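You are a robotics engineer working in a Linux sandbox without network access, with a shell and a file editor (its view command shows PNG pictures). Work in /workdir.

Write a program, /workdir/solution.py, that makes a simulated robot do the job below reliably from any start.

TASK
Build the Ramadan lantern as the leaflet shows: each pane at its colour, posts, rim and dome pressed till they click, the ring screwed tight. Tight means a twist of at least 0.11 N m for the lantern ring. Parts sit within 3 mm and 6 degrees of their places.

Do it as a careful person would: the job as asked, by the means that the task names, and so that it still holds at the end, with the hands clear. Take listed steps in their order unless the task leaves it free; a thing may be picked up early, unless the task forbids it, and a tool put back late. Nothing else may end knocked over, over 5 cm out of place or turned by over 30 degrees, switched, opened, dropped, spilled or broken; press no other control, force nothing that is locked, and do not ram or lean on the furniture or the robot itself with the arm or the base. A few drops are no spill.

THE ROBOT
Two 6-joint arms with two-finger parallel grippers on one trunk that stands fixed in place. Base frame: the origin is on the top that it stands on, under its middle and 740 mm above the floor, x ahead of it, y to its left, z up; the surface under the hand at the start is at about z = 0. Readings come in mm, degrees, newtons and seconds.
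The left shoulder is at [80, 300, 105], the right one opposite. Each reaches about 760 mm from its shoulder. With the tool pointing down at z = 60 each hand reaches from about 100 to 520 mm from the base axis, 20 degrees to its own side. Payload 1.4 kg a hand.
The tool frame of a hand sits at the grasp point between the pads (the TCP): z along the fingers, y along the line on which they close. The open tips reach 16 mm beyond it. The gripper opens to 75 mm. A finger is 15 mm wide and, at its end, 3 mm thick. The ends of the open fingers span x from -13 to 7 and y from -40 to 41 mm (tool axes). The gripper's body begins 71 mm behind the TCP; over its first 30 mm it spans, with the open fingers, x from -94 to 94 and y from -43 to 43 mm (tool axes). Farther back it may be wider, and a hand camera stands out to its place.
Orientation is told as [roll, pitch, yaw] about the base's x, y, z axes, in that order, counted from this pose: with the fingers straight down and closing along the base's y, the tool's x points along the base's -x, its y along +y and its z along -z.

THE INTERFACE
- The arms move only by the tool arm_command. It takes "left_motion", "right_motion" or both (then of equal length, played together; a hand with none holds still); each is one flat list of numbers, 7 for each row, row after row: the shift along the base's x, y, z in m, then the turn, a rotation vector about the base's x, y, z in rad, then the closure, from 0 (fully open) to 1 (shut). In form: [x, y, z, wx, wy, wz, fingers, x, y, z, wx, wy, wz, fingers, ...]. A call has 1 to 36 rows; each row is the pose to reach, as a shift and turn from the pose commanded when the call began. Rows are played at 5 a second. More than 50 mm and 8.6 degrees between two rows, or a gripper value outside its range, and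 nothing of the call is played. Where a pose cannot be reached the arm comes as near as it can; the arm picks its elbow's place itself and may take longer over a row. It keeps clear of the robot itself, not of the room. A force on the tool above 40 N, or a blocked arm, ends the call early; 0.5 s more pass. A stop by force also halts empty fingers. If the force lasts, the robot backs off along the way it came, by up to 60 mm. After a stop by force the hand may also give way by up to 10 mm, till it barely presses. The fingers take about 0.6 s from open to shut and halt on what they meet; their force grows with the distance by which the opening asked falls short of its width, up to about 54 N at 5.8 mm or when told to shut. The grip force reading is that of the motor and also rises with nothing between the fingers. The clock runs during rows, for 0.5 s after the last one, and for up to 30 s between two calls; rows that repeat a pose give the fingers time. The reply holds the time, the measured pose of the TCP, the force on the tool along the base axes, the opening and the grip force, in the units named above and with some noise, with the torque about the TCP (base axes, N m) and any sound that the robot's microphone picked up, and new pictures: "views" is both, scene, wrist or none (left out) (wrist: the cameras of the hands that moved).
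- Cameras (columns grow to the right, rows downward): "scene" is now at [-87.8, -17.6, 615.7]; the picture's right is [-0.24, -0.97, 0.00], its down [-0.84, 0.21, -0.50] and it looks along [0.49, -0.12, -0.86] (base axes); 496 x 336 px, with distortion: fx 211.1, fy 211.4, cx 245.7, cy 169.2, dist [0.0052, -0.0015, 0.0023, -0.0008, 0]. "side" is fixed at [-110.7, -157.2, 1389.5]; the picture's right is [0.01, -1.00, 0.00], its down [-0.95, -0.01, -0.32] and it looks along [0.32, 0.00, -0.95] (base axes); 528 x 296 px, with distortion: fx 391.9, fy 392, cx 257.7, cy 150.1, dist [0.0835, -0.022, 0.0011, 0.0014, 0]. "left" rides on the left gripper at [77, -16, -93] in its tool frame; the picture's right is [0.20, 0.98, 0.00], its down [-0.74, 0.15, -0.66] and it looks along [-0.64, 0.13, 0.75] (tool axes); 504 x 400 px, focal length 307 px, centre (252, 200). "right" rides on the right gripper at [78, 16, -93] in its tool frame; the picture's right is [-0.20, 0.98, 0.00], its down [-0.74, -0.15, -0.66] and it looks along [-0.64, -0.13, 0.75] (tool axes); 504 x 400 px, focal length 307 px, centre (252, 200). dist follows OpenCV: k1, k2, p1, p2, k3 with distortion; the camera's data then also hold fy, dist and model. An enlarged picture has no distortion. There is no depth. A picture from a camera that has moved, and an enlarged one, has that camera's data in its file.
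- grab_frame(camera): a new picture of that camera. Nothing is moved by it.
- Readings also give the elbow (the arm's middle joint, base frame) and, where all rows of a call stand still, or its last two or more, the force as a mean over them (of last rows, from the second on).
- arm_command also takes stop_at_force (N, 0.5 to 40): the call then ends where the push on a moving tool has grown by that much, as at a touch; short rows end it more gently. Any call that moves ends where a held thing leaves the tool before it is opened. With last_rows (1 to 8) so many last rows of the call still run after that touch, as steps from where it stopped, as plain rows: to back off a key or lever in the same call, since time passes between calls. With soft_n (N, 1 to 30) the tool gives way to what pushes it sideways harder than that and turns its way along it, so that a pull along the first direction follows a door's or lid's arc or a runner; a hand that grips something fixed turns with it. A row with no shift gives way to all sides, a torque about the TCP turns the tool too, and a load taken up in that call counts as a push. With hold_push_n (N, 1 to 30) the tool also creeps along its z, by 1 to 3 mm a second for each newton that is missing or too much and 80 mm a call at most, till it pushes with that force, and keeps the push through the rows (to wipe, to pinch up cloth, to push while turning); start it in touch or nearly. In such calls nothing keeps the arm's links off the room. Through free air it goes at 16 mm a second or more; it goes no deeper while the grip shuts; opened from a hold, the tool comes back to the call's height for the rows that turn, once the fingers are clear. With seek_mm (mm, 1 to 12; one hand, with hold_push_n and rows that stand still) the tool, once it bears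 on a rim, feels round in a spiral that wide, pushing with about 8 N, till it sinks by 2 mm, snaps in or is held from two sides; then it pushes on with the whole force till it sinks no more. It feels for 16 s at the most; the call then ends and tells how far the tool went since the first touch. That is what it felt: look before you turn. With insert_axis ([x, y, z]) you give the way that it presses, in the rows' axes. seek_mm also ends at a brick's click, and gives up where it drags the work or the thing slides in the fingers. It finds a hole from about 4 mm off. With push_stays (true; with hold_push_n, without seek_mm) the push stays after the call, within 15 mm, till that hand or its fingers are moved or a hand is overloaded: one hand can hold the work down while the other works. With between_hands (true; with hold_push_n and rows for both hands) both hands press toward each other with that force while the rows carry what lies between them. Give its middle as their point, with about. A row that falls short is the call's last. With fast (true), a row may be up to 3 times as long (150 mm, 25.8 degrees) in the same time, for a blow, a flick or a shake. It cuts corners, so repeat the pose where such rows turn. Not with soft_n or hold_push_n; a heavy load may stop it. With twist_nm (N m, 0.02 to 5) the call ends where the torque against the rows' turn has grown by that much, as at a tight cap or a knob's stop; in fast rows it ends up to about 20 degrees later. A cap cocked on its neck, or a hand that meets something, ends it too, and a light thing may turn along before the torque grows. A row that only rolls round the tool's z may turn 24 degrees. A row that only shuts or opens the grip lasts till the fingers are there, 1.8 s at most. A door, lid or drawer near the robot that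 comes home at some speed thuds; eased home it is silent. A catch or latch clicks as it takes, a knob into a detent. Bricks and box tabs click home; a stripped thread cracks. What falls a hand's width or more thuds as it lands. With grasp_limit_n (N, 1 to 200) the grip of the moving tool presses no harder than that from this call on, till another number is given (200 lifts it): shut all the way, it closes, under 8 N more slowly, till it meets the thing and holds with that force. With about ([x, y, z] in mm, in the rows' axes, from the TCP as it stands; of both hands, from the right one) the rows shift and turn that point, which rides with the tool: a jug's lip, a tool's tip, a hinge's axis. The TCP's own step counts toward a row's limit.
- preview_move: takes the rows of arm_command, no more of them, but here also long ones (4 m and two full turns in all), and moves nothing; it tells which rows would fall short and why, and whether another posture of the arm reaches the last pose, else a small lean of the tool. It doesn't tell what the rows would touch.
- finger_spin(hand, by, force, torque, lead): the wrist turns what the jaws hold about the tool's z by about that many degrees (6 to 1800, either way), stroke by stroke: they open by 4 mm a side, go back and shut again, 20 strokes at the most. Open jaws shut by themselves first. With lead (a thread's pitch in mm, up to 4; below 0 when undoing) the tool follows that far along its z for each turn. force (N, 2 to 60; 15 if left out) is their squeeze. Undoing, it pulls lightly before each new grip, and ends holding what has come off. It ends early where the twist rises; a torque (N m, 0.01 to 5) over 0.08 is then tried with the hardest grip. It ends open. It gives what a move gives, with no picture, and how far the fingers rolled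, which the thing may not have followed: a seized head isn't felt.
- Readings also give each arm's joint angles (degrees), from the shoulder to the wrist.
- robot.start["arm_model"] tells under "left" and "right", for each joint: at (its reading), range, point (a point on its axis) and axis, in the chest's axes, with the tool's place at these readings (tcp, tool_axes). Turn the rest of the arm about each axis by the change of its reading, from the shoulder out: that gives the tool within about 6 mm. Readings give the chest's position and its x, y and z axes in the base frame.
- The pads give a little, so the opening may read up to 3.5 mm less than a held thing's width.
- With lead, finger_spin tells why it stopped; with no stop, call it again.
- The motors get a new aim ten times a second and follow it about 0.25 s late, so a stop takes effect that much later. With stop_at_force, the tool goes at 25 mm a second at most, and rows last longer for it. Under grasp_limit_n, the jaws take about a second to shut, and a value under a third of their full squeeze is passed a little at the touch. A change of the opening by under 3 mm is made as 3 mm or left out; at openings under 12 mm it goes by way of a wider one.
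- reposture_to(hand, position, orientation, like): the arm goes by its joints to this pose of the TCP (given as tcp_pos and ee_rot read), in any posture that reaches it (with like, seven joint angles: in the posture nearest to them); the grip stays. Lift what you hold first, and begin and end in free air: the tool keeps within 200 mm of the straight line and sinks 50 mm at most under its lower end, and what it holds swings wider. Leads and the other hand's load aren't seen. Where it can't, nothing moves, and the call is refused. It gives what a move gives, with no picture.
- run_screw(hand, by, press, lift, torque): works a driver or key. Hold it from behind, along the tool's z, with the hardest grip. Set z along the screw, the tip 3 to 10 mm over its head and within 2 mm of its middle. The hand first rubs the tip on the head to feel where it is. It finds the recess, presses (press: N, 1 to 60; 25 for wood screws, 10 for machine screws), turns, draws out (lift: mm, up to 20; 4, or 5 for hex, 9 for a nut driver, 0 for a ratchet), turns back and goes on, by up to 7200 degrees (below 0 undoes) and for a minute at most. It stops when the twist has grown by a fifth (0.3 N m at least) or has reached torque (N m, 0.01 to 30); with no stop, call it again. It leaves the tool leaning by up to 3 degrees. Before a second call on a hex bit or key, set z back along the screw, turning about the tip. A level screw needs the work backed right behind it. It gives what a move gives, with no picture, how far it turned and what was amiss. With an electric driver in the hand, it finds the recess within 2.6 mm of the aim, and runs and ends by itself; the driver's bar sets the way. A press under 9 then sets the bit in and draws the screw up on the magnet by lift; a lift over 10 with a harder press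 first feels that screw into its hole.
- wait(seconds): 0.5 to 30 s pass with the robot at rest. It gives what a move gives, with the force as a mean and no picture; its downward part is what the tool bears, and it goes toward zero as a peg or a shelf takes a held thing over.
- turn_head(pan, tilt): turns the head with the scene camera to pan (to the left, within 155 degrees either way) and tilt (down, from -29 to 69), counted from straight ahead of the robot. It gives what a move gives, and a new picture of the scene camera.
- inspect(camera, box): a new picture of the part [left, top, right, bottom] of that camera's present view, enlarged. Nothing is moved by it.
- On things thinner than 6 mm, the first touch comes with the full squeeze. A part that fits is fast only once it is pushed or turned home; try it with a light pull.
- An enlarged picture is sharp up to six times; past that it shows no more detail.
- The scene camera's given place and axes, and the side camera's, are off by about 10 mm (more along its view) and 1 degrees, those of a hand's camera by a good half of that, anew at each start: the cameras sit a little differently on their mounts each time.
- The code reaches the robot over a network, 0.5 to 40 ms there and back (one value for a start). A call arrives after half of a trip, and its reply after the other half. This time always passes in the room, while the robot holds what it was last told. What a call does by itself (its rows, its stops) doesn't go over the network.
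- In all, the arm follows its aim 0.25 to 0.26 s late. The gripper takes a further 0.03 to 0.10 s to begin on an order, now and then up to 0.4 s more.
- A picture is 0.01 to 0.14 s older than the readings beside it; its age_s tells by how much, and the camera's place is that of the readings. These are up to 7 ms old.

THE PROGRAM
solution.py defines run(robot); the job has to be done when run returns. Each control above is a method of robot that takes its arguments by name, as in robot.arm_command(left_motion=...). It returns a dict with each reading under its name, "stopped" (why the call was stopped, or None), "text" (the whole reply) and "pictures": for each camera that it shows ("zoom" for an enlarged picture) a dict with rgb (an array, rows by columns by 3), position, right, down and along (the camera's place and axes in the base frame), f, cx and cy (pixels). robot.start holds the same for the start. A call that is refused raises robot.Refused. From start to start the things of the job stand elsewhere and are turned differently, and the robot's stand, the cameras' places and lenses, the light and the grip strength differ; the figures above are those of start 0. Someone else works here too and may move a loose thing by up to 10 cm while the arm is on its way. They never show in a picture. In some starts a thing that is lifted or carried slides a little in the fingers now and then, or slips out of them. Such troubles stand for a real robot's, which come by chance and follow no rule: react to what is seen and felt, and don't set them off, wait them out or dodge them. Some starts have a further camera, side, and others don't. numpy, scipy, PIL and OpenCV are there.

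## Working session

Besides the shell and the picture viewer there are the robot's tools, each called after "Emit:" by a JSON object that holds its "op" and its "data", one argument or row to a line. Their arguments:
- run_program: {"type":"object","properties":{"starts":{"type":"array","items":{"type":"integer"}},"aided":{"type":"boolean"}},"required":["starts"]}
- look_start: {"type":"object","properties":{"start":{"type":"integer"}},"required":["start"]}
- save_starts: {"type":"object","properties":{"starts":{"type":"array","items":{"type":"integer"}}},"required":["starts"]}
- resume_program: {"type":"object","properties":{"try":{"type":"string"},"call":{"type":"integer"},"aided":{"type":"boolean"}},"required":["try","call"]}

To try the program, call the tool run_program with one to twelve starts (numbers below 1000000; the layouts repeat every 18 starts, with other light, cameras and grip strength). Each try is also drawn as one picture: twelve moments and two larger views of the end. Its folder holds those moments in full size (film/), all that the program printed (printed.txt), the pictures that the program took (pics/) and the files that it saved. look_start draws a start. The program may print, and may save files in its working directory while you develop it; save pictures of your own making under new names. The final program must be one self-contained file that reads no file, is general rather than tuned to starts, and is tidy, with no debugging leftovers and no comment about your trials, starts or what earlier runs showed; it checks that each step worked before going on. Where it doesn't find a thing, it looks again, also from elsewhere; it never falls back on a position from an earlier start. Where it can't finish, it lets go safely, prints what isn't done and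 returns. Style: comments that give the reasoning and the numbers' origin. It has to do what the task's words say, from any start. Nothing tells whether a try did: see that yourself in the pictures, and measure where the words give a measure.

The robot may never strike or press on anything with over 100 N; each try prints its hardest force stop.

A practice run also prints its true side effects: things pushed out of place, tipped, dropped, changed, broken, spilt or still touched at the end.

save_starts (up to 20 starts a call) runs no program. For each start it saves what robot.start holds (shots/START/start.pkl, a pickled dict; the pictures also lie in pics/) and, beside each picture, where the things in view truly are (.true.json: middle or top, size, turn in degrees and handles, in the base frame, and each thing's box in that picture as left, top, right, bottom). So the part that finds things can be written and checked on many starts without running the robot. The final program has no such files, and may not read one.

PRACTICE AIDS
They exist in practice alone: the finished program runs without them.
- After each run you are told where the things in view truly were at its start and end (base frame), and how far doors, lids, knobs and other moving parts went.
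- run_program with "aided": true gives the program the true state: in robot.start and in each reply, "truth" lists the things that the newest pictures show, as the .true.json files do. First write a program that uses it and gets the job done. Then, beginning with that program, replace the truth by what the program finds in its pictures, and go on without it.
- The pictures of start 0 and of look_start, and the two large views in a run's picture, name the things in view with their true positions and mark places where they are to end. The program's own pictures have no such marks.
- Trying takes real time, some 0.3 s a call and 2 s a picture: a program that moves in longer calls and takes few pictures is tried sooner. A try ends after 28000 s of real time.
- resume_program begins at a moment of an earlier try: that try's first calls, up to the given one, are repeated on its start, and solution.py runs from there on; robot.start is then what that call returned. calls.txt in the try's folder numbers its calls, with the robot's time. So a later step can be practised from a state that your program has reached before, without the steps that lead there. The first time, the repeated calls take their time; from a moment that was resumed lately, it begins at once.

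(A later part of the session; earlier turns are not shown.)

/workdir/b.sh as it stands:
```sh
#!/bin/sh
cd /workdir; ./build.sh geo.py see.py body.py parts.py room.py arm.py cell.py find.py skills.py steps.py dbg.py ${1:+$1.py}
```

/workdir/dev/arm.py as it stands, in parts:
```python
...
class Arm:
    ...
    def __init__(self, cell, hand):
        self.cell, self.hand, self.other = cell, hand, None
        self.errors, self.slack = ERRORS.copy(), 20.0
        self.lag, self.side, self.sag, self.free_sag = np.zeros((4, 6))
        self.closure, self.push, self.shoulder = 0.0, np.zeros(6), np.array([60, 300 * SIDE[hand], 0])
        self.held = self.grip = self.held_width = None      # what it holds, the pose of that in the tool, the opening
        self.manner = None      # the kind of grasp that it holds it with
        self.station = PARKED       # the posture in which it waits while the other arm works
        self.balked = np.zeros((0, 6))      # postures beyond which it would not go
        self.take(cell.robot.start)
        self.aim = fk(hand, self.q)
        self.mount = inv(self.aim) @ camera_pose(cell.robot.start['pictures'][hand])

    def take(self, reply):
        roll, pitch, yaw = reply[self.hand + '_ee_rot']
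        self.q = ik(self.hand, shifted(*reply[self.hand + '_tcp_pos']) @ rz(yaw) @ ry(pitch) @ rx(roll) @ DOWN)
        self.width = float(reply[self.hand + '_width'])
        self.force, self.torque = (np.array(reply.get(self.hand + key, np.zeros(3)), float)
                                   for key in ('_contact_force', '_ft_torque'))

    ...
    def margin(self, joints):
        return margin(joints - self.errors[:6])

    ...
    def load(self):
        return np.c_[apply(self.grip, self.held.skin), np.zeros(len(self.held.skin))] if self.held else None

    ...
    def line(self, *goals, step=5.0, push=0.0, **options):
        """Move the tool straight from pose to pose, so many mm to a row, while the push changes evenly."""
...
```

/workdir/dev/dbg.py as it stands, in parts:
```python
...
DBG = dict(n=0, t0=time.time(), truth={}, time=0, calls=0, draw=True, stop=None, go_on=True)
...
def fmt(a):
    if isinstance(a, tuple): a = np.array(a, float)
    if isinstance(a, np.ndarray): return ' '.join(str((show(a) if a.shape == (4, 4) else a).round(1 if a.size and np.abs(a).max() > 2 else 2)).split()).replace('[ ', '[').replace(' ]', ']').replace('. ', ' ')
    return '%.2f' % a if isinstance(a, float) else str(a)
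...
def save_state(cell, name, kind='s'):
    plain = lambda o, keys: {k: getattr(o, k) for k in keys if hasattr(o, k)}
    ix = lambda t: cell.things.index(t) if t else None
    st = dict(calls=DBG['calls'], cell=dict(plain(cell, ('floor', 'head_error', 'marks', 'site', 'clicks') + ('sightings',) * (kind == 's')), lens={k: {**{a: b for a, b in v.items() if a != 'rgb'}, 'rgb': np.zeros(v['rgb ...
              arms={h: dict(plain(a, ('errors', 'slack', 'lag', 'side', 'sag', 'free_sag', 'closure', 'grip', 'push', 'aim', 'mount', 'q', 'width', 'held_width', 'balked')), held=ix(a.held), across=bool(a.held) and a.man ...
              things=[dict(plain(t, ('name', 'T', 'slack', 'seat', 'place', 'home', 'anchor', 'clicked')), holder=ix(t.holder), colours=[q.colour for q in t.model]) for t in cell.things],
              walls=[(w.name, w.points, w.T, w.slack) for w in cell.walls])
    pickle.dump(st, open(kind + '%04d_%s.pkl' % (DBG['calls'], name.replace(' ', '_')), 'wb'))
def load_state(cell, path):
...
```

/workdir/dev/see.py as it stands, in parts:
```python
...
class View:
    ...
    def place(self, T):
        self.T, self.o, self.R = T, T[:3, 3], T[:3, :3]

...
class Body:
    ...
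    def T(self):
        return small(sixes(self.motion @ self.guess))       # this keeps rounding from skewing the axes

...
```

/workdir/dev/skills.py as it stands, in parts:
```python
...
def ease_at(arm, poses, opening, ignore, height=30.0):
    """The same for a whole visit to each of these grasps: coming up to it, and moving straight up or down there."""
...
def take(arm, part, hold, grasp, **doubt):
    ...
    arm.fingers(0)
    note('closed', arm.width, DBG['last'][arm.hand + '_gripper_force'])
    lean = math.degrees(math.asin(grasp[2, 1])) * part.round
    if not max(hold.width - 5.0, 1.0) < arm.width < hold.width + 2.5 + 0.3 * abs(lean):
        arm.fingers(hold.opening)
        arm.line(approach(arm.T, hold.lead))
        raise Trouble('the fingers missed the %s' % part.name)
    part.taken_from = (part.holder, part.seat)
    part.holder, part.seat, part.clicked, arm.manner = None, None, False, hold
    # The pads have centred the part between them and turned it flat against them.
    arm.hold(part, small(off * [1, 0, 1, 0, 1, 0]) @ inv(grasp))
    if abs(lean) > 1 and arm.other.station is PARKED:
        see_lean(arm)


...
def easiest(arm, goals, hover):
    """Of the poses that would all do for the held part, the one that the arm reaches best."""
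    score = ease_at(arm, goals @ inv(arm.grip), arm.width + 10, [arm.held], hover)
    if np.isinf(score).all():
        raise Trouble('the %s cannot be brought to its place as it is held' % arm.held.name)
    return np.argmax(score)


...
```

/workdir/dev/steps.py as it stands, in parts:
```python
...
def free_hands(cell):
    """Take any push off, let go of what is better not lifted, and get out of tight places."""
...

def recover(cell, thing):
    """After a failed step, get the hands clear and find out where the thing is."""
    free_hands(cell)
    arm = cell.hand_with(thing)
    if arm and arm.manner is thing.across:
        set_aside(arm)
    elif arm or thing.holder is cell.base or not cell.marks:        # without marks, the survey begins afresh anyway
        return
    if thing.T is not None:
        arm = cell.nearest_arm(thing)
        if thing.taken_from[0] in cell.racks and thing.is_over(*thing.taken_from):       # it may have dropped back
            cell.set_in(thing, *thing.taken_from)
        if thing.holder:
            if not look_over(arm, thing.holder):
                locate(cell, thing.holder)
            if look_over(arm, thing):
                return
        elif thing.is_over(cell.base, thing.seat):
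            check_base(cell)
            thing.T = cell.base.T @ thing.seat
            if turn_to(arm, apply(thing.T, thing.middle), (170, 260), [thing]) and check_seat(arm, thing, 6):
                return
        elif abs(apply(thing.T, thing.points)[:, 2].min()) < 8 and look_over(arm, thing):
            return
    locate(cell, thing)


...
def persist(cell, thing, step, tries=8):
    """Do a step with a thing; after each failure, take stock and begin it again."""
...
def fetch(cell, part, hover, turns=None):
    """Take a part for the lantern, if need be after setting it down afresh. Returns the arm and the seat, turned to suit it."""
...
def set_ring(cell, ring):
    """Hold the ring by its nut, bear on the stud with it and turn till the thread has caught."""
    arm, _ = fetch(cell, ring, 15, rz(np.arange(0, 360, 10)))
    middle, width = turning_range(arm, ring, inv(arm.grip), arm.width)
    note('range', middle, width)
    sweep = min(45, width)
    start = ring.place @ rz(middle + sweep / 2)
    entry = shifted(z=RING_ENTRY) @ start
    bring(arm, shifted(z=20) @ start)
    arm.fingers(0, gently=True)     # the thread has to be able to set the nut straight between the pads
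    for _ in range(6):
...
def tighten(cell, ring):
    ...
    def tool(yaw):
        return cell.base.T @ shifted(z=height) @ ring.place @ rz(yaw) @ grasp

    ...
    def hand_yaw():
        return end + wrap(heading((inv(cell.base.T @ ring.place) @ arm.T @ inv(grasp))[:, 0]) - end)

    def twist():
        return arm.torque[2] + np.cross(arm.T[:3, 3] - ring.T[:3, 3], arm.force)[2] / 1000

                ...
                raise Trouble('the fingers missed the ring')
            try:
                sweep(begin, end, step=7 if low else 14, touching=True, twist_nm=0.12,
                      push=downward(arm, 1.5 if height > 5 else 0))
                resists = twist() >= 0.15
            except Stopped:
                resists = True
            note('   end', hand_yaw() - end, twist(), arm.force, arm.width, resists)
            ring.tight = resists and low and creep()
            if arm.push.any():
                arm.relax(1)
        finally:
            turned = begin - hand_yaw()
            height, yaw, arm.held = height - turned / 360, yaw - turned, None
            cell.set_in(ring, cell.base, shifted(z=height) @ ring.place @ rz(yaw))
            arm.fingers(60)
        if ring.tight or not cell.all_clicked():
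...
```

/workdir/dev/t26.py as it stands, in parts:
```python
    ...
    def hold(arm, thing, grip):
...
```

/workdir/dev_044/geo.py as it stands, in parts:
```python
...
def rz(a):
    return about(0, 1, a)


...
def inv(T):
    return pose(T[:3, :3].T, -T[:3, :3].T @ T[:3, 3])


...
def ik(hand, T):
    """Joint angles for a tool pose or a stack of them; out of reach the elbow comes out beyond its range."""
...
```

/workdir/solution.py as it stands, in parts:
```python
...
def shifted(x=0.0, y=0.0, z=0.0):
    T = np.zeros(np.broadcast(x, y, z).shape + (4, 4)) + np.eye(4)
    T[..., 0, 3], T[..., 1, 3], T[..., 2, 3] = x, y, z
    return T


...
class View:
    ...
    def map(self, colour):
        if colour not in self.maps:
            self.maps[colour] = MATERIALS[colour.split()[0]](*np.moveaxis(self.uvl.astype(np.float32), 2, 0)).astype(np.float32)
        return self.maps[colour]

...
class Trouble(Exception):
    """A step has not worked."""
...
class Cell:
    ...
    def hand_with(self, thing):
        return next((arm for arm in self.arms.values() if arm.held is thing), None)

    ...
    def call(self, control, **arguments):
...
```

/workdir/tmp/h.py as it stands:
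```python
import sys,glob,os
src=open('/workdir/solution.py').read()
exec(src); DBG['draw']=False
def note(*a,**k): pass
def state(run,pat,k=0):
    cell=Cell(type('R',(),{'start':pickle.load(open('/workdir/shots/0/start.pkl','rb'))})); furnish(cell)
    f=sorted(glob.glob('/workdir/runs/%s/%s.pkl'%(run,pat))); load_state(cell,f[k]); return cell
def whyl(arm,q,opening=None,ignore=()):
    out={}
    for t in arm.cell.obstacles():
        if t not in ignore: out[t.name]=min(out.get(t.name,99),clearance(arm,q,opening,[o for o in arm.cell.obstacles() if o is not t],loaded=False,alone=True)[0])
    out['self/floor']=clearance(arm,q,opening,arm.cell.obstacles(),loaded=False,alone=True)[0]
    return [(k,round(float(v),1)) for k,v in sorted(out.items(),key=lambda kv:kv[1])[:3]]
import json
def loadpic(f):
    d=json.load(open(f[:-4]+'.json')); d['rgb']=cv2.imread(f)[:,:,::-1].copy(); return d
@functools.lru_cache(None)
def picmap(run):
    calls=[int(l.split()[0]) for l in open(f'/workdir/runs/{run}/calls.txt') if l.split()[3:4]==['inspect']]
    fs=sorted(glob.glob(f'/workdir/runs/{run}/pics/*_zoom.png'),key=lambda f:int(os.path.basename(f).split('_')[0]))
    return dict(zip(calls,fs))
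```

```bash
cd /workdir; cat > tmp/y.py <<'E'
exec(open('tmp/h.py').read())
cell=state('051_start1037','s*_ring',1); arm=cell.right; ring=cell.parts[-1]
goals=cell.base.T@ring.place@rz(np.arange(0,360,10))
g=inv(arm.grip); print(fmt(g)); print([fmt(p) for p in ring.hold.poses])
for name,G in [('held',g)]+[(k,p) for k,p in enumerate(ring.hold.poses)]:
    for op in (31,36):
        s=ease_at(arm,goals@G,op,[ring],15); print(name,op,np.isfinite(s).sum(),s.max().round(1),end=' | ')
    Q=ik('right',goals@G); m=arm.margin(Q); k=np.argmax(m); print('margin',m.max().round(1),(m>2).sum(),fmt(Q[k]),whyl(arm,Q[k][None],31,[ring]))
E
python3 tmp/y.py; grep -h "grasp ring\|c[0-9]* range [0-9]" runs/051*/log.txt | cut -c1-100
```

```text
[-0 -12.5 7.1 180 89.6 -90.]
['[-0 -12.5 8.5 -90 90 0.]', '[-0 -12.2 9.6 180 85 -90.]', '[-0 -11.9 10.6 180 80 -90.]', '[-0 -11.4 11.7 -180 75 -90.]', '[-0 -10.9 12.6 180 70 -90.]']
held 31 0 -inf | held 36 9 15.2 | margin 28.8 11 [38.4 -22.5 145.1 -32.4 54.5 -0.] [('crown', -0.2), ('dome', 11.9), ('rim', 27.4)]
0 31 9 15.2 | 0 36 9 16.2 | margin 28.6 11 [38.4 -22.5 145.2 -33.2 54.5 -0.6] [('crown', 1.1), ('dome', 12.3), ('rim', 26.9)]
1 31 9 15.1 | 1 36 9 16.1 | margin 34.2 13 [39.3 -23.6 139.6 -18.1 53.4 6.2] [('crown', 1.1), ('dome', 12.3), ('rim', 33.7)]
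2 31 9 15.0 | 2 36 9 16.0 | margin 39.5 13 [82.2 -24.4 134.4 -4.8 -48.3 -11.7] [('crown', 1.0), ('dome', 12.3), ('mast', 37.4)]
3 31 10 14.9 | 3 36 10 15.9 | margin 42.2 13 [80.9 -23 128.4 6.3 -45.8 -16.3] [('crown', 0.9), ('dome', 12.3), ('mast', 41.8)]
4 31 11 14.8 | 4 36 11 15.8 | margin 48.0 13 [48 -24.6 125.9 12.4 32.6 13.1] [('crown', 0.8), ('dome', 12.2), ('mast', 45.0)]
c798 grasp ring right [-0 -12.5 8.5 -90 90 0.] [6.1 -17.2 145.3 55.3 -12 74.4] 
c805 range 340.00 100.00 
c774 grasp ring right [-0 -12.5 8.5 -90 90 0.] [-39.9 5.6 125.2 60.2 -4.9 20.4] 
c781 range 225.00 90.00 
c761 grasp ring right [0 -10.6 2.7 0 -78 -90.] [-26.6 15.4 109.8 54.4 0 -3.2] 
c777 grasp ring right [-0 -12.5 8.5 -90 90 0.] [-44.4 -6.5 136.7 45.6 11.3 -106.] 
c784 range 345.00 90.00 
c843 grasp ring right [-0 -12.5 8.5 -90 90 0.] [5.5 -17.2 145.4 55.2 -12.1 75.1] 
c850 range 102.50 95.00 
c776 grasp ring right [0 -11 4.7 0 78 90.] [-60.2 15.7 109.6 54.9 -0.5 -28.5] 
c791 grasp ring right [-0 -12.5 8.5 -90 90 0.] [-60.1 18.2 109.9 63.9 1.9 -0.] 
c798 range 155.00 100.00 
c854 grasp ring right [0 -10.6 2.7 0 -78 -90.] [-43.3 19.1 104.8 55.2 -1 17.3] 
c870 grasp ring right [-0 -12.2 9.6 180 85 -90.] [-17 -7 139.4 42.6 -16.6 109.] 
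c877 range 115.00 90.00 
c863 grasp ring right [-0 -11.4 11.7 -180 75 -90.] [-15.1 7.3 132.6 66.8 -6.5 11.7] 
c870 range 352.50 95.00 
c782 grasp ring right [-0 -12.5 8.5 -90 90 0.] [-39.6 5.9 125 60.4 -5 20.2] 
c789 range 105.00 90.00 
c870 grasp ring right [-0 -12.5 8.5 -90 90 0.] [-49.8 -0.6 130.6 60 0.5 -13.4] 
c878 range 155.00 100.00 
c846 grasp ring right [-0 -12.5 8.5 -90 90 0.] [-48.7 20.8 106.2 64.6 2.9 -19.6] 
c853 range 285.00 90.00 
c792 grasp ring right [-0 -12.5 8.5 -90 90 0.] [-51.2 -5.2 135.1 52.4 10.4 -78.] 
```

```bash
cd /workdir; for s in 1027 1012 1031 1036 1034 1016; do echo "== $s"; grep "stroke\|  end\|final\|creep\|TEXT" runs/051_start$s/log.txt | awk '/stroke 2[2-9]/{p=1} p' | cut -d' ' -f2- | cut -c1-75 | sed 's/TEXT .*torque.*/TORQUE/' | tr '\n' ';' | tr -s ' '; echo; done; sed -n '/def twist/,/return False/p' dev/steps.py
```

```text
== 1027
stroke 22 1.14 -162.49 90.01 36.70 [-0.77 -1.19 -0.82] ; end 0.15 -0.02 [-0.3 -1.9 -0.6] 36.70 False ;stroke 23 0.89 -252.35 90.15 4.60 [-1.16 -0.12 -0.38] ; TORQUE; end 3.49 -0.02 [-0.5 -0.1 1.6] 4.60 True ;creep 19.49 20.39 0.06 4.60 ;creep 17.99 19.21 0.10 4.60 ;creep 16.49 17.63 0.16 4.60 ;creep 14.99 16.14 0.14 4.60 ;stroke 24 0.76 16.64 89.14 36.50 [-1.4 0.19 -0.51] ; TORQUE; end 88.96 -0.17 [-0.8 -1.6 -0.5] 36.50 True ;creep 104.96 105.74 0.18 36.50 ;creep 103.46 104.52 0.20 36.50 ;final 99.79 0.50 36.50 ;
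== 1012
stroke 22 1.21 -169.80 90.20 36.50 [1.72 1.06 -0.06] ; end -0.03 0.05 [2.5 -1 -2.9] 36.50 False ;stroke 23 0.96 -260.03 89.97 4.80 [2 -0.5 0.] ; TORQUE; end 4.72 -0.09 [-0.5 1.5 2.8] 4.80 True ;creep 13.22 14.14 0.11 4.80 ;creep 11.72 12.47 0.10 4.80 ;creep 10.22 10.99 0.08 4.80 ;creep 8.72 9.82 0.12 4.80 ;creep 7.22 8.57 0.12 4.80 ;stroke 24 0.74 8.81 88.81 36.50 [0.98 1.18 -0.96] ; TORQUE; end 88.14 -0.14 [-1.1 -0.5 -0.5] 36.50 True ;creep 96.64 97.96 0.09 36.50 ;creep 95.14 96.90 0.14 36.50 ;creep 93.64 95.29 0.14 36.50 ;creep 92.14 93.75 0.21 36.50 ;creep 90.64 92.32 0.22 36.50 ;final 87.70 0.31 36.50 ;
== 1031
stroke 22 0.97 9.92 89.92 36.60 [1.7 -1.13 0.76] ; end 0.45 0.07 [1.3 -2.1 0.1] 36.60 False ;stroke 23 0.72 -79.55 90.45 4.40 [1.61 0.29 -1.03] ; end 0.05 0.04 [1.8 -2.1 -2.3] 4.40 False ;stroke 24 0.52 -169.51 90.49 36.60 [1.26 -0.24 0.75] ; TORQUE; end 69.88 -0.08 [-1.6 0.9 0.1] 36.60 True ;creep 258.38 259.06 0.10 36.60 ;creep 256.88 257.86 0.15 36.60 ;creep 255.38 256.07 0.15 36.60 ;final 251.48 0.14 36.60 ;
== 1036
stroke 22 0.93 -262.33 90.17 4.50 [2.2 3.3 0.8] ; end 0.26 0.05 [-1.6 -0.5 0.6] 4.50 False ;stroke 23 0.68 -352.24 90.26 36.40 [3.3 2.2 1.5] ; TORQUE; end 24.61 -0.14 [1.7 0.5 0.7] 36.40 True ;creep 210.61 211.33 0.16 36.40 ;creep 209.11 210.11 0.13 36.40 ;creep 207.61 208.51 0.20 36.40 ;creep 206.11 207.01 0.18 36.40 ;final 201.90 0.14 36.40 ;
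== 1034
stroke 22 1.27 -44.66 90.34 36.70 [-1.46 -0.22 0.6] ; end 1.00 0.04 [-0.7 -2.1 0.7] 36.70 False ;stroke 23 1.02 -134.00 91.00 4.90 [-1.34 -1.23 0.53] ; end 0.94 0.11 [-1.5 -3.2 -0.7] 4.90 False ;stroke 24 0.81 134.35 89.35 36.70 [-2.2 -0.7 0.4] ; TORQUE; end 70.12 -0.07 [-0.9 1 0.5] 36.70 True ;creep 203.62 204.69 0.11 36.70 ;creep 202.12 203.29 0.20 36.70 ;creep 200.62 202.10 0.18 36.70 ;final 197.32 0.16 36.70 ;
== 1016
stroke 22 1.14 43.35 90.85 4.80 [0.2 -0.51 -0.] ; end 0.97 0.09 [-3.5 -0.1 -0.5] 4.80 False ;stroke 23 0.89 -46.53 90.97 36.50 [-0.8 -0.43 1.38] ; TORQUE; end 21.30 -0.05 [0.3 0.8 0.3] 36.50 True ;creep 152.30 153.59 0.03 36.50 ;creep 150.80 152.70 0.10 36.50 ;creep 149.30 151.01 0.14 36.50 ;creep 147.80 149.49 0.18 36.50 ;creep 146.30 148.09 0.16 36.50 ;final 143.04 0.19 36.50 ;
    def twist():
        return arm.torque[2] + np.cross(arm.T[:3, 3] - ring.T[:3, 3], arm.force)[2] / 1000

    def creep():
        """Go on in small steps. The reading is up to 0.1 N m too high, and rises by 0.016 N m a degree once the
        ring is seated; so 5 degrees past a steady 0.15 N m, the twist is between 0.13 and 0.25 N m."""
        first, firm = hand_yaw(), 0
        for yaw in np.arange(first - 1.5, max(first - 25, end - 4), -1.5):
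            arm.line(tool(yaw), step=3, touching=True)
            firm = firm + 1 if twist() >= 0.15 else 0
            note('creep', yaw, hand_yaw(), twist(), arm.width)
            if arm.width < arm.held_width - 0.5:        # the loop is working its way out of the pads
                return firm > 0
            if firm == 2:
                arm.line(tool(yaw - 5), step=3, touching=True)
                note('final', hand_yaw(), twist(), arm.width)
                return True
        return False
```

```bash
cd /workdir; grep -l "crack" runs/*/log.txt runs/*/printed.txt 2>/dev/null | head; grep -l "twist" dev/t*.py; for r in runs/03[2-8]*; do echo "$r $(wc -l < $r/printed.txt) $(grep -c -i 'creep\|twist' $r/log.txt)"; done | tr '\n' ';'; echo; for f in runs/04[1-4]*/log.txt runs/051*/log.txt; do grep "creep\|final\|torque grew" $f | awk '/grew/{printf "| ";next} /creep/{printf "%s%s ", $5, ($6<10?"f":"")} /final/{printf "F%s", $4} END{if(NR)print ""}'; done
```

```text
dev/t19.py
runs/032_start12 2 0;runs/033_start12 3 0;runs/034_start12 2 0;runs/035_start12 13 0;runs/036_start12 13 0;runs/037_start12 2 0;runs/038_start18 2 ;runs/038_start19 2 ;runs/038_start20 2 ;runs/038_start21 2 ;runs/038_start22 2 ;runs/038_start25 2 ;runs/038_start26 2 ;runs/038_start27 2 ;runs/038_start28 2 ;runs/038_start31 2 ;runs/038_start33 2 ;runs/038_start35 2 ;
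| 0.13 0.12 0.12 0.15 0.21 0.19 F0.22
| 0.12f 0.11f 0.12f 0.23f 0.15f F0.25
| 0.20 0.27 F0.30
| 0.05f 0.07f 0.03f 0.06f 0.03f 0.03f 0.12f 0.05f 0.03f 0.08f 0.03f 0.08f 0.06f 0.00f -0.00f 0.08f | 0.06f 0.10f 0.12f 0.14f 0.14f 0.18f 0.19f F0.26
| 0.08f 0.19f 0.17f F0.26
| 0.12 0.16 0.20 F0.23
| 0.07f 0.08f 0.11f 0.14f 0.15f 0.16f F0.18
| 0.07f 0.13f 0.11f 0.14f 0.13f | 0.20 0.22 F0.24
| 0.06f 0.05f 0.04f 0.06f 0.07f 0.05f 0.05f 0.06f 0.06f 0.04f 0.04f 0.04f 0.04f 0.06f 0.07f 0.02f | 0.14 0.12 0.14 0.12 0.22 0.16 F0.22
| 0.08f 0.06f 0.13f 0.14f | 0.13 0.16 0.21 F0.27
| 0.08 0.12 0.14 0.15 0.19 F0.21
| 0.13 0.14 0.19 0.20 F0.16
| 0.10 0.09 0.11 0.11 0.08 0.12 0.14 0.17 0.19 F0.18
| 0.08 0.11 0.19 0.16 F0.24
| 0.07 0.11 0.12 0.19 0.18 F0.22
| 0.13f 0.09f 0.11f | 0.10 0.13 0.14 0.16 0.20 F0.34
| 0.09f 0.12f 0.14f 0.13f 0.19f 0.12f 0.17f | 0.15 0.22 0.25 F0.35
| 0.04 0.15 0.13 0.14 0.20 0.14 0.17 0.25 F0.23
| 0.18f 0.14f 0.17f 0.20f F0.19
0.05f 0.06f | 0.14 0.11 0.10 0.16 0.13 0.15 0.21 0.22 F0.20
| 0.03f 0.05f 0.05f 0.04f 0.07f 0.06f 0.06f 0.04f 0.01f 0.04f 0.05f 0.04f 0.04f 0.06f 0.06f 0.05f | 0.03f 0.05f 0.03f 0.06f | 0.03 0.02 -0.01 -0.00 0.02 0.05 0.02 0.08 0.02 0.03 0.01 | 0.04 0.08 0.12 0.05 0.12 0.05 0.12 0.05 0.04 0.07 0.07 0.02 0.05 0.04 0.03 0.07 | 0.05 0.03 0.02 | 0.05f 0.08f 0.01f 0.02f 0.02f 0.02f 0.01f 0.04f -0.00f 0.02f 0.06f 0.03f 0.01f 0.00f 0.01f 0.01f | 0.17 0.13 0.12 0.12 0.19 0.13 0.14 0.28 0.21 F0.21
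| 0.11f 0.13f 0.22f 0.23f F0.24
| 0.11 0.15 0.15 0.11 0.24 0.23 F0.21
-0.00f | 0.17 0.13 0.16 0.20 F0.25
| 0.10 0.14 0.16 0.12 0.14 0.14 0.21 0.22 F0.26
| 0.05 0.08 0.08 0.11 0.17 0.16 F0.29
| 0.08f 0.12f 0.17f 0.22f F0.26
| 0.11 0.11 0.16 0.11 0.14 0.13 0.19 0.12 0.17 0.21 F0.22
| 0.12 0.15 0.15 0.17 F0.25
| 0.09 0.04 0.12 0.16 0.16 F0.25
0.08f 0.05f | 0.12 0.16 0.15 F0.22
| 0.07 0.07 0.14 0.12 0.15 0.21 0.15 0.26 0.22 F0.33
| 0.11f 0.10f 0.10f 0.15f 0.12f 0.20f 0.22f F0.32
| 0.11f 0.10f 0.08f 0.12f 0.12f | 0.09 0.14 0.14 0.21 0.22 F0.31
| 0.03 0.10 0.14 0.18 0.16 F0.19
| 0.06f 0.10f 0.16f 0.14f | 0.18 0.20 F0.50
| 0.13 0.10 0.17 0.24 F0.21
| 0.10 0.15 0.15 F0.14
| 0.09f 0.13f | 0.14 0.20 0.15 0.19 0.18 F0.24
| 0.10 0.10 0.19 0.11 0.14 0.16 0.24 F0.21
| 0.11 0.20 0.18 F0.16
| 0.10 0.10 0.06 0.12 0.14 0.16 0.21 F0.26
| 0.16 0.13 0.20 0.18 F0.14grep: runs/038_start18/log.txt: No such file or directory
grep: runs/038_start19/log.txt: No such file or directory
grep: runs/038_start20/log.txt: No such file or directory
grep: runs/038_start21/log.txt: No such file or directory
grep: runs/038_start22/log.txt: No such file or directory
grep: runs/038_start25/log.txt: No such file or directory
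grep: runs/038_start26/log.txt: No such file or directory
grep: runs/038_start27/log.txt: No such file or directory
grep: runs/038_start28/log.txt: No such file or directory
grep: runs/038_start31/log.txt: No such file or directory
grep: runs/038_start33/log.txt: No such file or directory
grep: runs/038_start35/log.txt: No such file or directory
```

```bash
cd /workdir; cat > tmp/ed.py <<'E'
import sys; sys.path.insert(0,'tmp'); from sub import sub
sub('skills.py','''    score = ease_at(arm, goals @ inv(arm.grip), arm.width + 10, [arm.held], hover)
    if np.isinf(score).all():
        raise Trouble('the %s cannot be brought to its place as it is held' % arm.held.name)
    return np.argmax(score)
''','''    # Where room is scarce, a grasp that is a millimetre off may seem to lack it; then the planned one decides.
    for grasp, opening in ((inv(arm.grip), arm.width + 10), (arm.planned, arm.manner.opening)):
        score = ease_at(arm, goals @ grasp, opening, [arm.held], hover)
        if np.isfinite(score).any():
            return np.argmax(score)
    raise Trouble('the %s cannot be brought to its place as it is held' % arm.held.name)
''')
sub('skills.py','''    part.holder, part.seat, part.clicked, arm.manner = None, None, False, hold
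''','''    part.holder, part.seat, part.clicked, arm.manner, arm.planned = None, None, False, hold, grasp
''')
sub('arm.py','''        self.manner = None      # the kind of grasp that it holds it with
''','''        self.manner = self.planned = None       # the kind of grasp that it holds it with, and the grasp as it was meant
''')
sub('steps.py',"fetch(cell, ring, 15, rz(np.arange(0, 360, 10)))","fetch(cell, ring, 15, shifted(z=5) @ rz(np.arange(0, 360, 10)))")
sub('steps.py','''def recover(cell, thing):
    """After a failed step, get the hands clear and find out where the thing is."""
    free_hands(cell)
    arm = cell.hand_with(thing)
    if arm and arm.manner is thing.across:
''','''def recover(cell, thing, afresh):
    """After a failed step, get the hands clear and find out where the thing is. If afresh, it does not stay in the hand."""
    free_hands(cell)
    arm = cell.hand_with(thing)
    if arm and (afresh or arm.manner is thing.across):
''')
sub('steps.py',"                recover(cell, thing)\n","                recover(cell, thing, attempt == 4)\n")
sub('dbg.py',"'held_width', 'balked')","'held_width', 'balked', 'planned')")
E
python3 tmp/ed.py; grep -n "manner" dev/*.py | grep -v "^dev/t[0-9]\|dbg" | cut -c1-150; python3 - <<'E'
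import json,glob
d=json.load(open(glob.glob('/workdir/shots/0/pics/*scene.true.json')[0])); print(str(d)[:400])
E
cat > dev/t27.py <<'E'
def main(cell):
    import glob
    load_state(cell, glob.glob('/workdir/runs/044_start1013/m0904*')[0]); DBG['draw'] = False
    ring = cell.parts[-1]
    for a in cell.arms.values(): a.take(cell.robot.start)
    def say(*a): print(*map(fmt, a))
    def truth():
        out = {}
        for name, box in (('right', [0, 0, 504, 400]),):
            r = cell.call('grab_frame', camera=name); T = r['truth']['things'] if isinstance(r['truth'], dict) else r['truth']
            out.update({t['name'].split()[-1]: t.get('yaw') for t in T})
        return out.get('ring'), out.get('dome')
    def probe(arm, tool, hand_yaw, twist, end):
        first = hand_yaw(); say('first', first - end, arm.width, truth())
        for yaw in np.arange(first - 1.5, max(first - 46, end - 14), -1.5):
            arm.line(tool(yaw), step=3, touching=True); t1 = twist(); heard = DBG['last'].get('heard')
            cell.call('wait', seconds=1.0)
            say('%.1f %.1f' % (first - yaw, first - hand_yaw()), t1, twist(), arm.width, str(truth()), heard or '')
            if heard: break
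        for yaw in np.arange(yaw + 3, yaw + 46, 3):
            arm.line(tool(yaw), step=3, touching=True); say('undo %.1f %.1f' % (first - yaw, first - hand_yaw()), twist(), str(truth()))
        ring.tight = True; return True
    DBG['probe'] = probe
    persist(cell, ring, set_part); say('clicks', cell.clicks, ring.tight)
E
./b.sh t27; sed -i "s/ring.tight = resists and low and creep()/ring.tight = resists and low and DBG['probe'](arm, tool, hand_yaw, twist, end)/" solution.py; grep -c "DBG\['probe'\](" solution.py
```

```text
dev/arm.py:44:        self.manner = self.planned = None       # the kind of grasp that it holds it with, and the grasp as it was meant
dev/skills.py:104:    part.holder, part.seat, part.clicked, arm.manner, arm.planned = None, None, False, hold, grasp
dev/skills.py:178:    for grasp, opening in ((inv(arm.grip), arm.width + 10), (arm.planned, arm.manner.opening)):
dev/steps.py:20:    if arm and (afresh or arm.manner is thing.across):
dev/steps.py:108:    rest = arm.held.rests[-1] if arm.manner is arm.held.across else arm.held.resting(arm.held.T)
dev/steps.py:268:            arm = pass_on(arm, goals, hover) if arm.manner is part.across else arm
{'time_s': 0.0, 'things': [{'name': 'lantern base', 'centre': [305.0, -109.0, 19.0], 'size': [154.0, 133.0, 38.0], 'yaw': -88.0, 'tilt': 0, 'foot_top_z': [0.0, 38.0], 'box': [224, 140, 266, 179]}, {'name': 'lantern candle', 'centre': [269.0, 176.0, 29.0], 'size': [22.0, 22.0, 58.0], 'yaw': -149.0, 'tilt': 0, 'foot_top_z': [0.0, 58.0], 'box': [154, 177, 168, 191]}, {'name': 'red pane', 'centre': [4
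1
```

Emit:
{"op": "resume_program", "data": {
  "try": "044_start1013",
  "call": 904,
  "aided": true
}}

```text
start 1013: the program ran to its end; ended at 1956 s after 498 calls; force stops 0; side effects: none; picture: runs/052_start1013/film.png
truly, at the start (base frame, mm): lantern base middle [271.0, -156.0, 19.0], turned -176.0 degrees; lantern candle middle [120.0, -113.0, 29.0], turned 83.0 degrees; red pane middle [454.0, 340.0, 56.0], turned 1.0 degrees; green pane middle [455.0, 260.0, 56.0], turned 1.0 degrees; blue pane middle [457.0, 180.0, 56.0], turned 1.0 degrees; red pane middle [454.0, 300.0, 56.0], turned 1.0 degrees; green pane middle [456.0, 220.0, 56.0], turned 1.0 degrees; blue pane middle [457.0, 140.0, 56.0], turned 1.0 degrees; lantern crown middle [268.0, -445.0, 6.0], turned -149.0 degrees; lantern post middle [453.0, 40.0, 54.0], turned -90.0 degrees; lantern post middle [453.0, 0.0, 54.0], turned -90.0 degrees; lantern post middle [453.0, -40.0, 54.0], turned -90.0 degrees; lantern post middle [453.0, -80.0, 54.0], turned -90.0 degrees; lantern post middle [453.0, -120.0, 54.0], turned -90.0 degrees; lantern post middle [453.0, -160.0, 54.0], turned -90.0 degrees; lantern rim middle [329.0, 20.0, 8.0], turned -88.0 degrees
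truly, at the end (base frame, mm): lantern base middle [217.0, 27.0, 19.0], turned -177.0 degrees; red pane middle [220.0, -22.0, 67.0], turned 3.0 degrees; green pane middle [173.0, 49.0, 67.0], turned -117.0 degrees; blue pane middle [176.0, 0.0, 67.0], turned -57.0 degrees; lantern crown middle [216.0, 27.0, 208.0], turned -47.0 degrees; lantern post middle [186.0, 74.0, 79.0], turned -124.0 degrees; lantern post middle [161.0, 24.0, 79.0], turned -44.0 degrees; lantern post middle [191.0, -23.0, 79.0], turned -61.0 degrees; lantern rim middle [217.0, 27.0, 128.0], turned -117.0 degrees; lantern dome middle [217.0, 27.0, 175.0], turned -177.0 degrees; lantern ring middle [217.0, 27.0, 241.0], turned -115.0 degrees; lantern leaflet middle [477.0, -440.0, 147.0], turned -89.0 degrees
 
43.5 42.5 0.00 -0.01 34.80 (155.0, -178.0) 
45.0 44.1 -0.03 -0.03 34.40 (155.0, -178.0) 
undo 42.0 42.1 -0.30 (157.0, -177.0)
undo 39.0 38.9 -0.29 (160.0, -177.0)
undo 36.0 36.1 -0.32 (163.0, -177.0)
undo 33.0 33.1 -0.27 (166.0, -177.0)
undo 30.0 29.5 -0.17 (170.0, -177.0)
undo 27.0 26.9 -0.16 (172.0, -177.0)
undo 24.0 23.4 -0.15 (176.0, -177.0)
undo 21.0 20.1 -0.14 (179.0, -177.0)
undo 18.0 17.5 -0.10 (-178.0, -177.0)
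ring: the right arm fell short: stopped in row 4 (right hand): the held thing left the tool; the commanded pose is now the measured one
first 51.44 4.40 [-115 -177.]
1.5 1.2 0.02 0.05 4.40 (-116.0, -177.0) 
3.0 2.8 0.05 0.08 4.40 (-118.0, -177.0) 
4.5 4.3 0.08 0.04 4.40 (-119.0, -177.0) 
6.0 5.8 0.00 0.07 4.40 (-121.0, -177.0) 
7.5 7.2 0.06 0.03 4.40 (-122.0, -177.0) 
9.0 8.9 0.04 0.05 4.40 (-124.0, -177.0) 
10.5 10.3 0.06 0.05 4.40 (-125.0, -177.0) 
12.0 11.5 0.06 0.11 4.40 (-127.0, -177.0) 
13.5 13.0 -0.00 0.06 4.40 (-128.0, -177.0) 
15.0 15.0 0.05 0.06 4.40 (-130.0, -177.0) 
16.5 16.1 0.06 0.07 4.40 (-131.0, -177.0) 
18.0 17.4 0.02 0.07 4.40 (-132.0, -177.0) 
19.5 18.7 0.03 0.07 4.40 (-134.0, -177.0) 
21.0 20.8 0.03 0.06 4.40 (-136.0, -177.0) 
22.5 21.7 0.03 0.07 4.40 (-137.0, -177.0) 
24.0 23.5 0.05 0.04 4.40 (-139.0, -177.0) 
25.5 24.5 0.05 0.09 4.40 (-140.0, -177.0) 
27.0 26.5 0.04 0.07 4.40 (-142.0, -177.0) 
28.5 27.8 0.06 0.08 4.40 (-143.0, -177.0) 
30.0 29.4 0.06 0.07 4.40 (-145.0, -177.0) 
31.5 30.9 0.08 0.04 4.40 (-146.0, -177.0) 
33.0 32.4 0.05 0.08 4.40 (-148.0, -177.0) 
34.5 33.7 0.07 0.03 4.40 (-149.0, -177.0) 
36.0 35.1 0.04 0.04 4.40 (-150.0, -177.0) 
37.5 37.1 0.05 0.07 4.40 (-152.0, -177.0) 
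39.0 38.0 0.03 0.07 4.40 (-153.0, -177.0) 
40.5 39.7 0.04 0.04 4.40 (-155.0, -177.0) 
42.0 41.1 0.09 0.06 4.40 (-156.0, -177.0) 
43.5 42.7 0.08 0.04 4.40 (-158.0, -177.0) 
45.0 44.2 0.07 0.04 4.40 (-160.0, -177.0) 
undo 42.0 41.4 -0.05 (-157.0, -177.0)
undo 39.0 38.8 -0.00 (-154.0, -177.0)
undo 36.0 35.5 -0.06 (-151.0, -177.0)
undo 33.0 32.8 -0.06 (-148.0, -177.0)
undo 30.0 30.0 -0.11 (-145.0, -177.0)
undo 27.0 27.0 -0.03 (-142.0, -177.0)
undo 24.0 24.1 -0.06 (-139.0, -177.0)
undo 21.0 20.5 -0.01 (-136.0, -177.0)
undo 18.0 17.7 -0.06 (-133.0, -177.0)
undo 15.0 15.1 -0.06 (-130.0, -177.0)
undo 12.0 11.9 -0.05 (-127.0, -177.0)
undo 9.0 8.9 -0.01 (-124.0, -177.0)
undo 6.0 5.7 -0.04 (-121.0, -177.0)
undo 3.0 2.8 -0.08 (-118.0, -177.0)
undo 0.0 -0.6 -0.06 (-115.0, -177.0)
clicks 8 True
BUILT
real 2389 sim 1956 calls 1402 arm 1740 pics 31
```

```bash
cd /workdir; sed -n 1,33p runs/052*/printed.txt | tr -d '(,)' | tr '\n' ';'; echo; grep "stroke\|TEXT" runs/052*/log.txt | tail -12 | cut -c1-120
```

```text
first 73.54 36.80 [178 -176.];1.5 1.3 0.14 0.12 36.80 177.0 -176.0 ;3.0 2.9 0.11 0.12 36.80 175.0 -176.0 ;4.5 3.9 0.14 0.12 36.80 174.0 -176.0 ;6.0 5.5 0.16 0.12 36.80 173.0 -176.0 ;7.5 6.9 0.17 0.14 36.80 171.0 -176.0 ;9.0 8.5 0.20 0.13 36.80 170.0 -176.0 ;10.5 9.9 0.17 0.15 36.80 168.0 -176.0 ;12.0 11.4 0.22 0.11 36.80 167.0 -176.0 ;13.5 13.1 0.24 0.13 36.80 165.0 -176.0 ;15.0 14.2 0.25 0.15 36.80 164.0 -176.0 ;16.5 15.8 0.44 0.20 36.80 163.0 -176.0 ;18.0 17.2 0.30 0.18 36.80 162.0 -177.0 ;19.5 18.7 0.28 0.19 36.80 160.0 -177.0 ;21.0 19.7 0.28 0.19 36.80 159.0 -177.0 ;22.5 21.0 0.31 0.23 36.80 158.0 -177.0 ;24.0 22.7 0.36 0.18 36.80 158.0 -177.0 ;25.5 24.0 0.29 0.21 36.40 158.0 -177.0 ;27.0 25.5 0.26 0.22 36.40 157.0 -177.0 ;28.5 26.9 0.32 0.17 36.40 157.0 -177.0 ;30.0 28.3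 0.26 0.32 36.40 157.0 -177.0 ;31.5 29.9 0.29 0.21 36.00 157.0 -177.0 ;33.0 31.4 0.23 0.14 36.00 157.0 -178.0 ;34.5 32.8 0.15 0.12 36.00 157.0 -178.0 ;36.0 34.7 0.08 0.08 35.60 157.0 -178.0 ;37.5 36.6 0.09 0.06 35.20 157.0 -178.0 ;39.0 38.2 0.03 0.04 35.20 157.0 -178.0 ;40.5 39.6 0.04 -0.01 34.80 157.0 -178.0 ;42.0 41.3 0.00 -0.04 34.40 157.0 -178.0 ;43.5 43.0 -0.10 -0.11 34.00 157.0 -177.0 ;45.0 44.6 -0.10 -0.09 33.60 157.0 -177.0 ;undo 42.0 42.7 -0.29 159.0 -177.0;undo 39.0 39.4 -0.33 163.0 -177.0;
c1022 stroke 21 1.20 -23.31 86.69 4.40 [0.68 -0.24 0.03] 
c1026 stroke 22 0.96 -109.43 90.57 36.80 [1.01 0.16 -0.7] 
c1030 stroke 23 0.71 -199.69 90.31 4.80 [0.51 1.01 1.32] 
c1037 stroke 24 0.46 70.00 90.00 36.80 [1.34 0.61 0.31] 
c1038   TEXT ['stopped in row 5 (right hand): the torque grew by the amount asked; the commanded pose is now the measure
c1142   TEXT ['stopped in row 4 (right hand): the held thing left the tool; the commanded pose is now the measured one']
c1151 stroke 0 0.60 105.49 35.49 4.40 [-1.37 -0.64 -1.88] 
c1155 stroke 1 0.50 70.88 90.88 36.40 [0.51 1.15 1.34] 
c1156   TEXT ['stopped in row 6 (right hand): the torque grew by the amount asked; the commanded pose is now the measure
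c1266   TEXT ['stopped in row 4 (right hand): the held thing left the tool; the commanded pose is now the measured one']
c1275 stroke 0 0.77 -50.02 59.98 4.40 [-0.12 1.57 -1.31] 
c1276   TEXT ['stopped in row 4 (right hand): the torque grew by the amount asked; the commanded pose is now the measure
```

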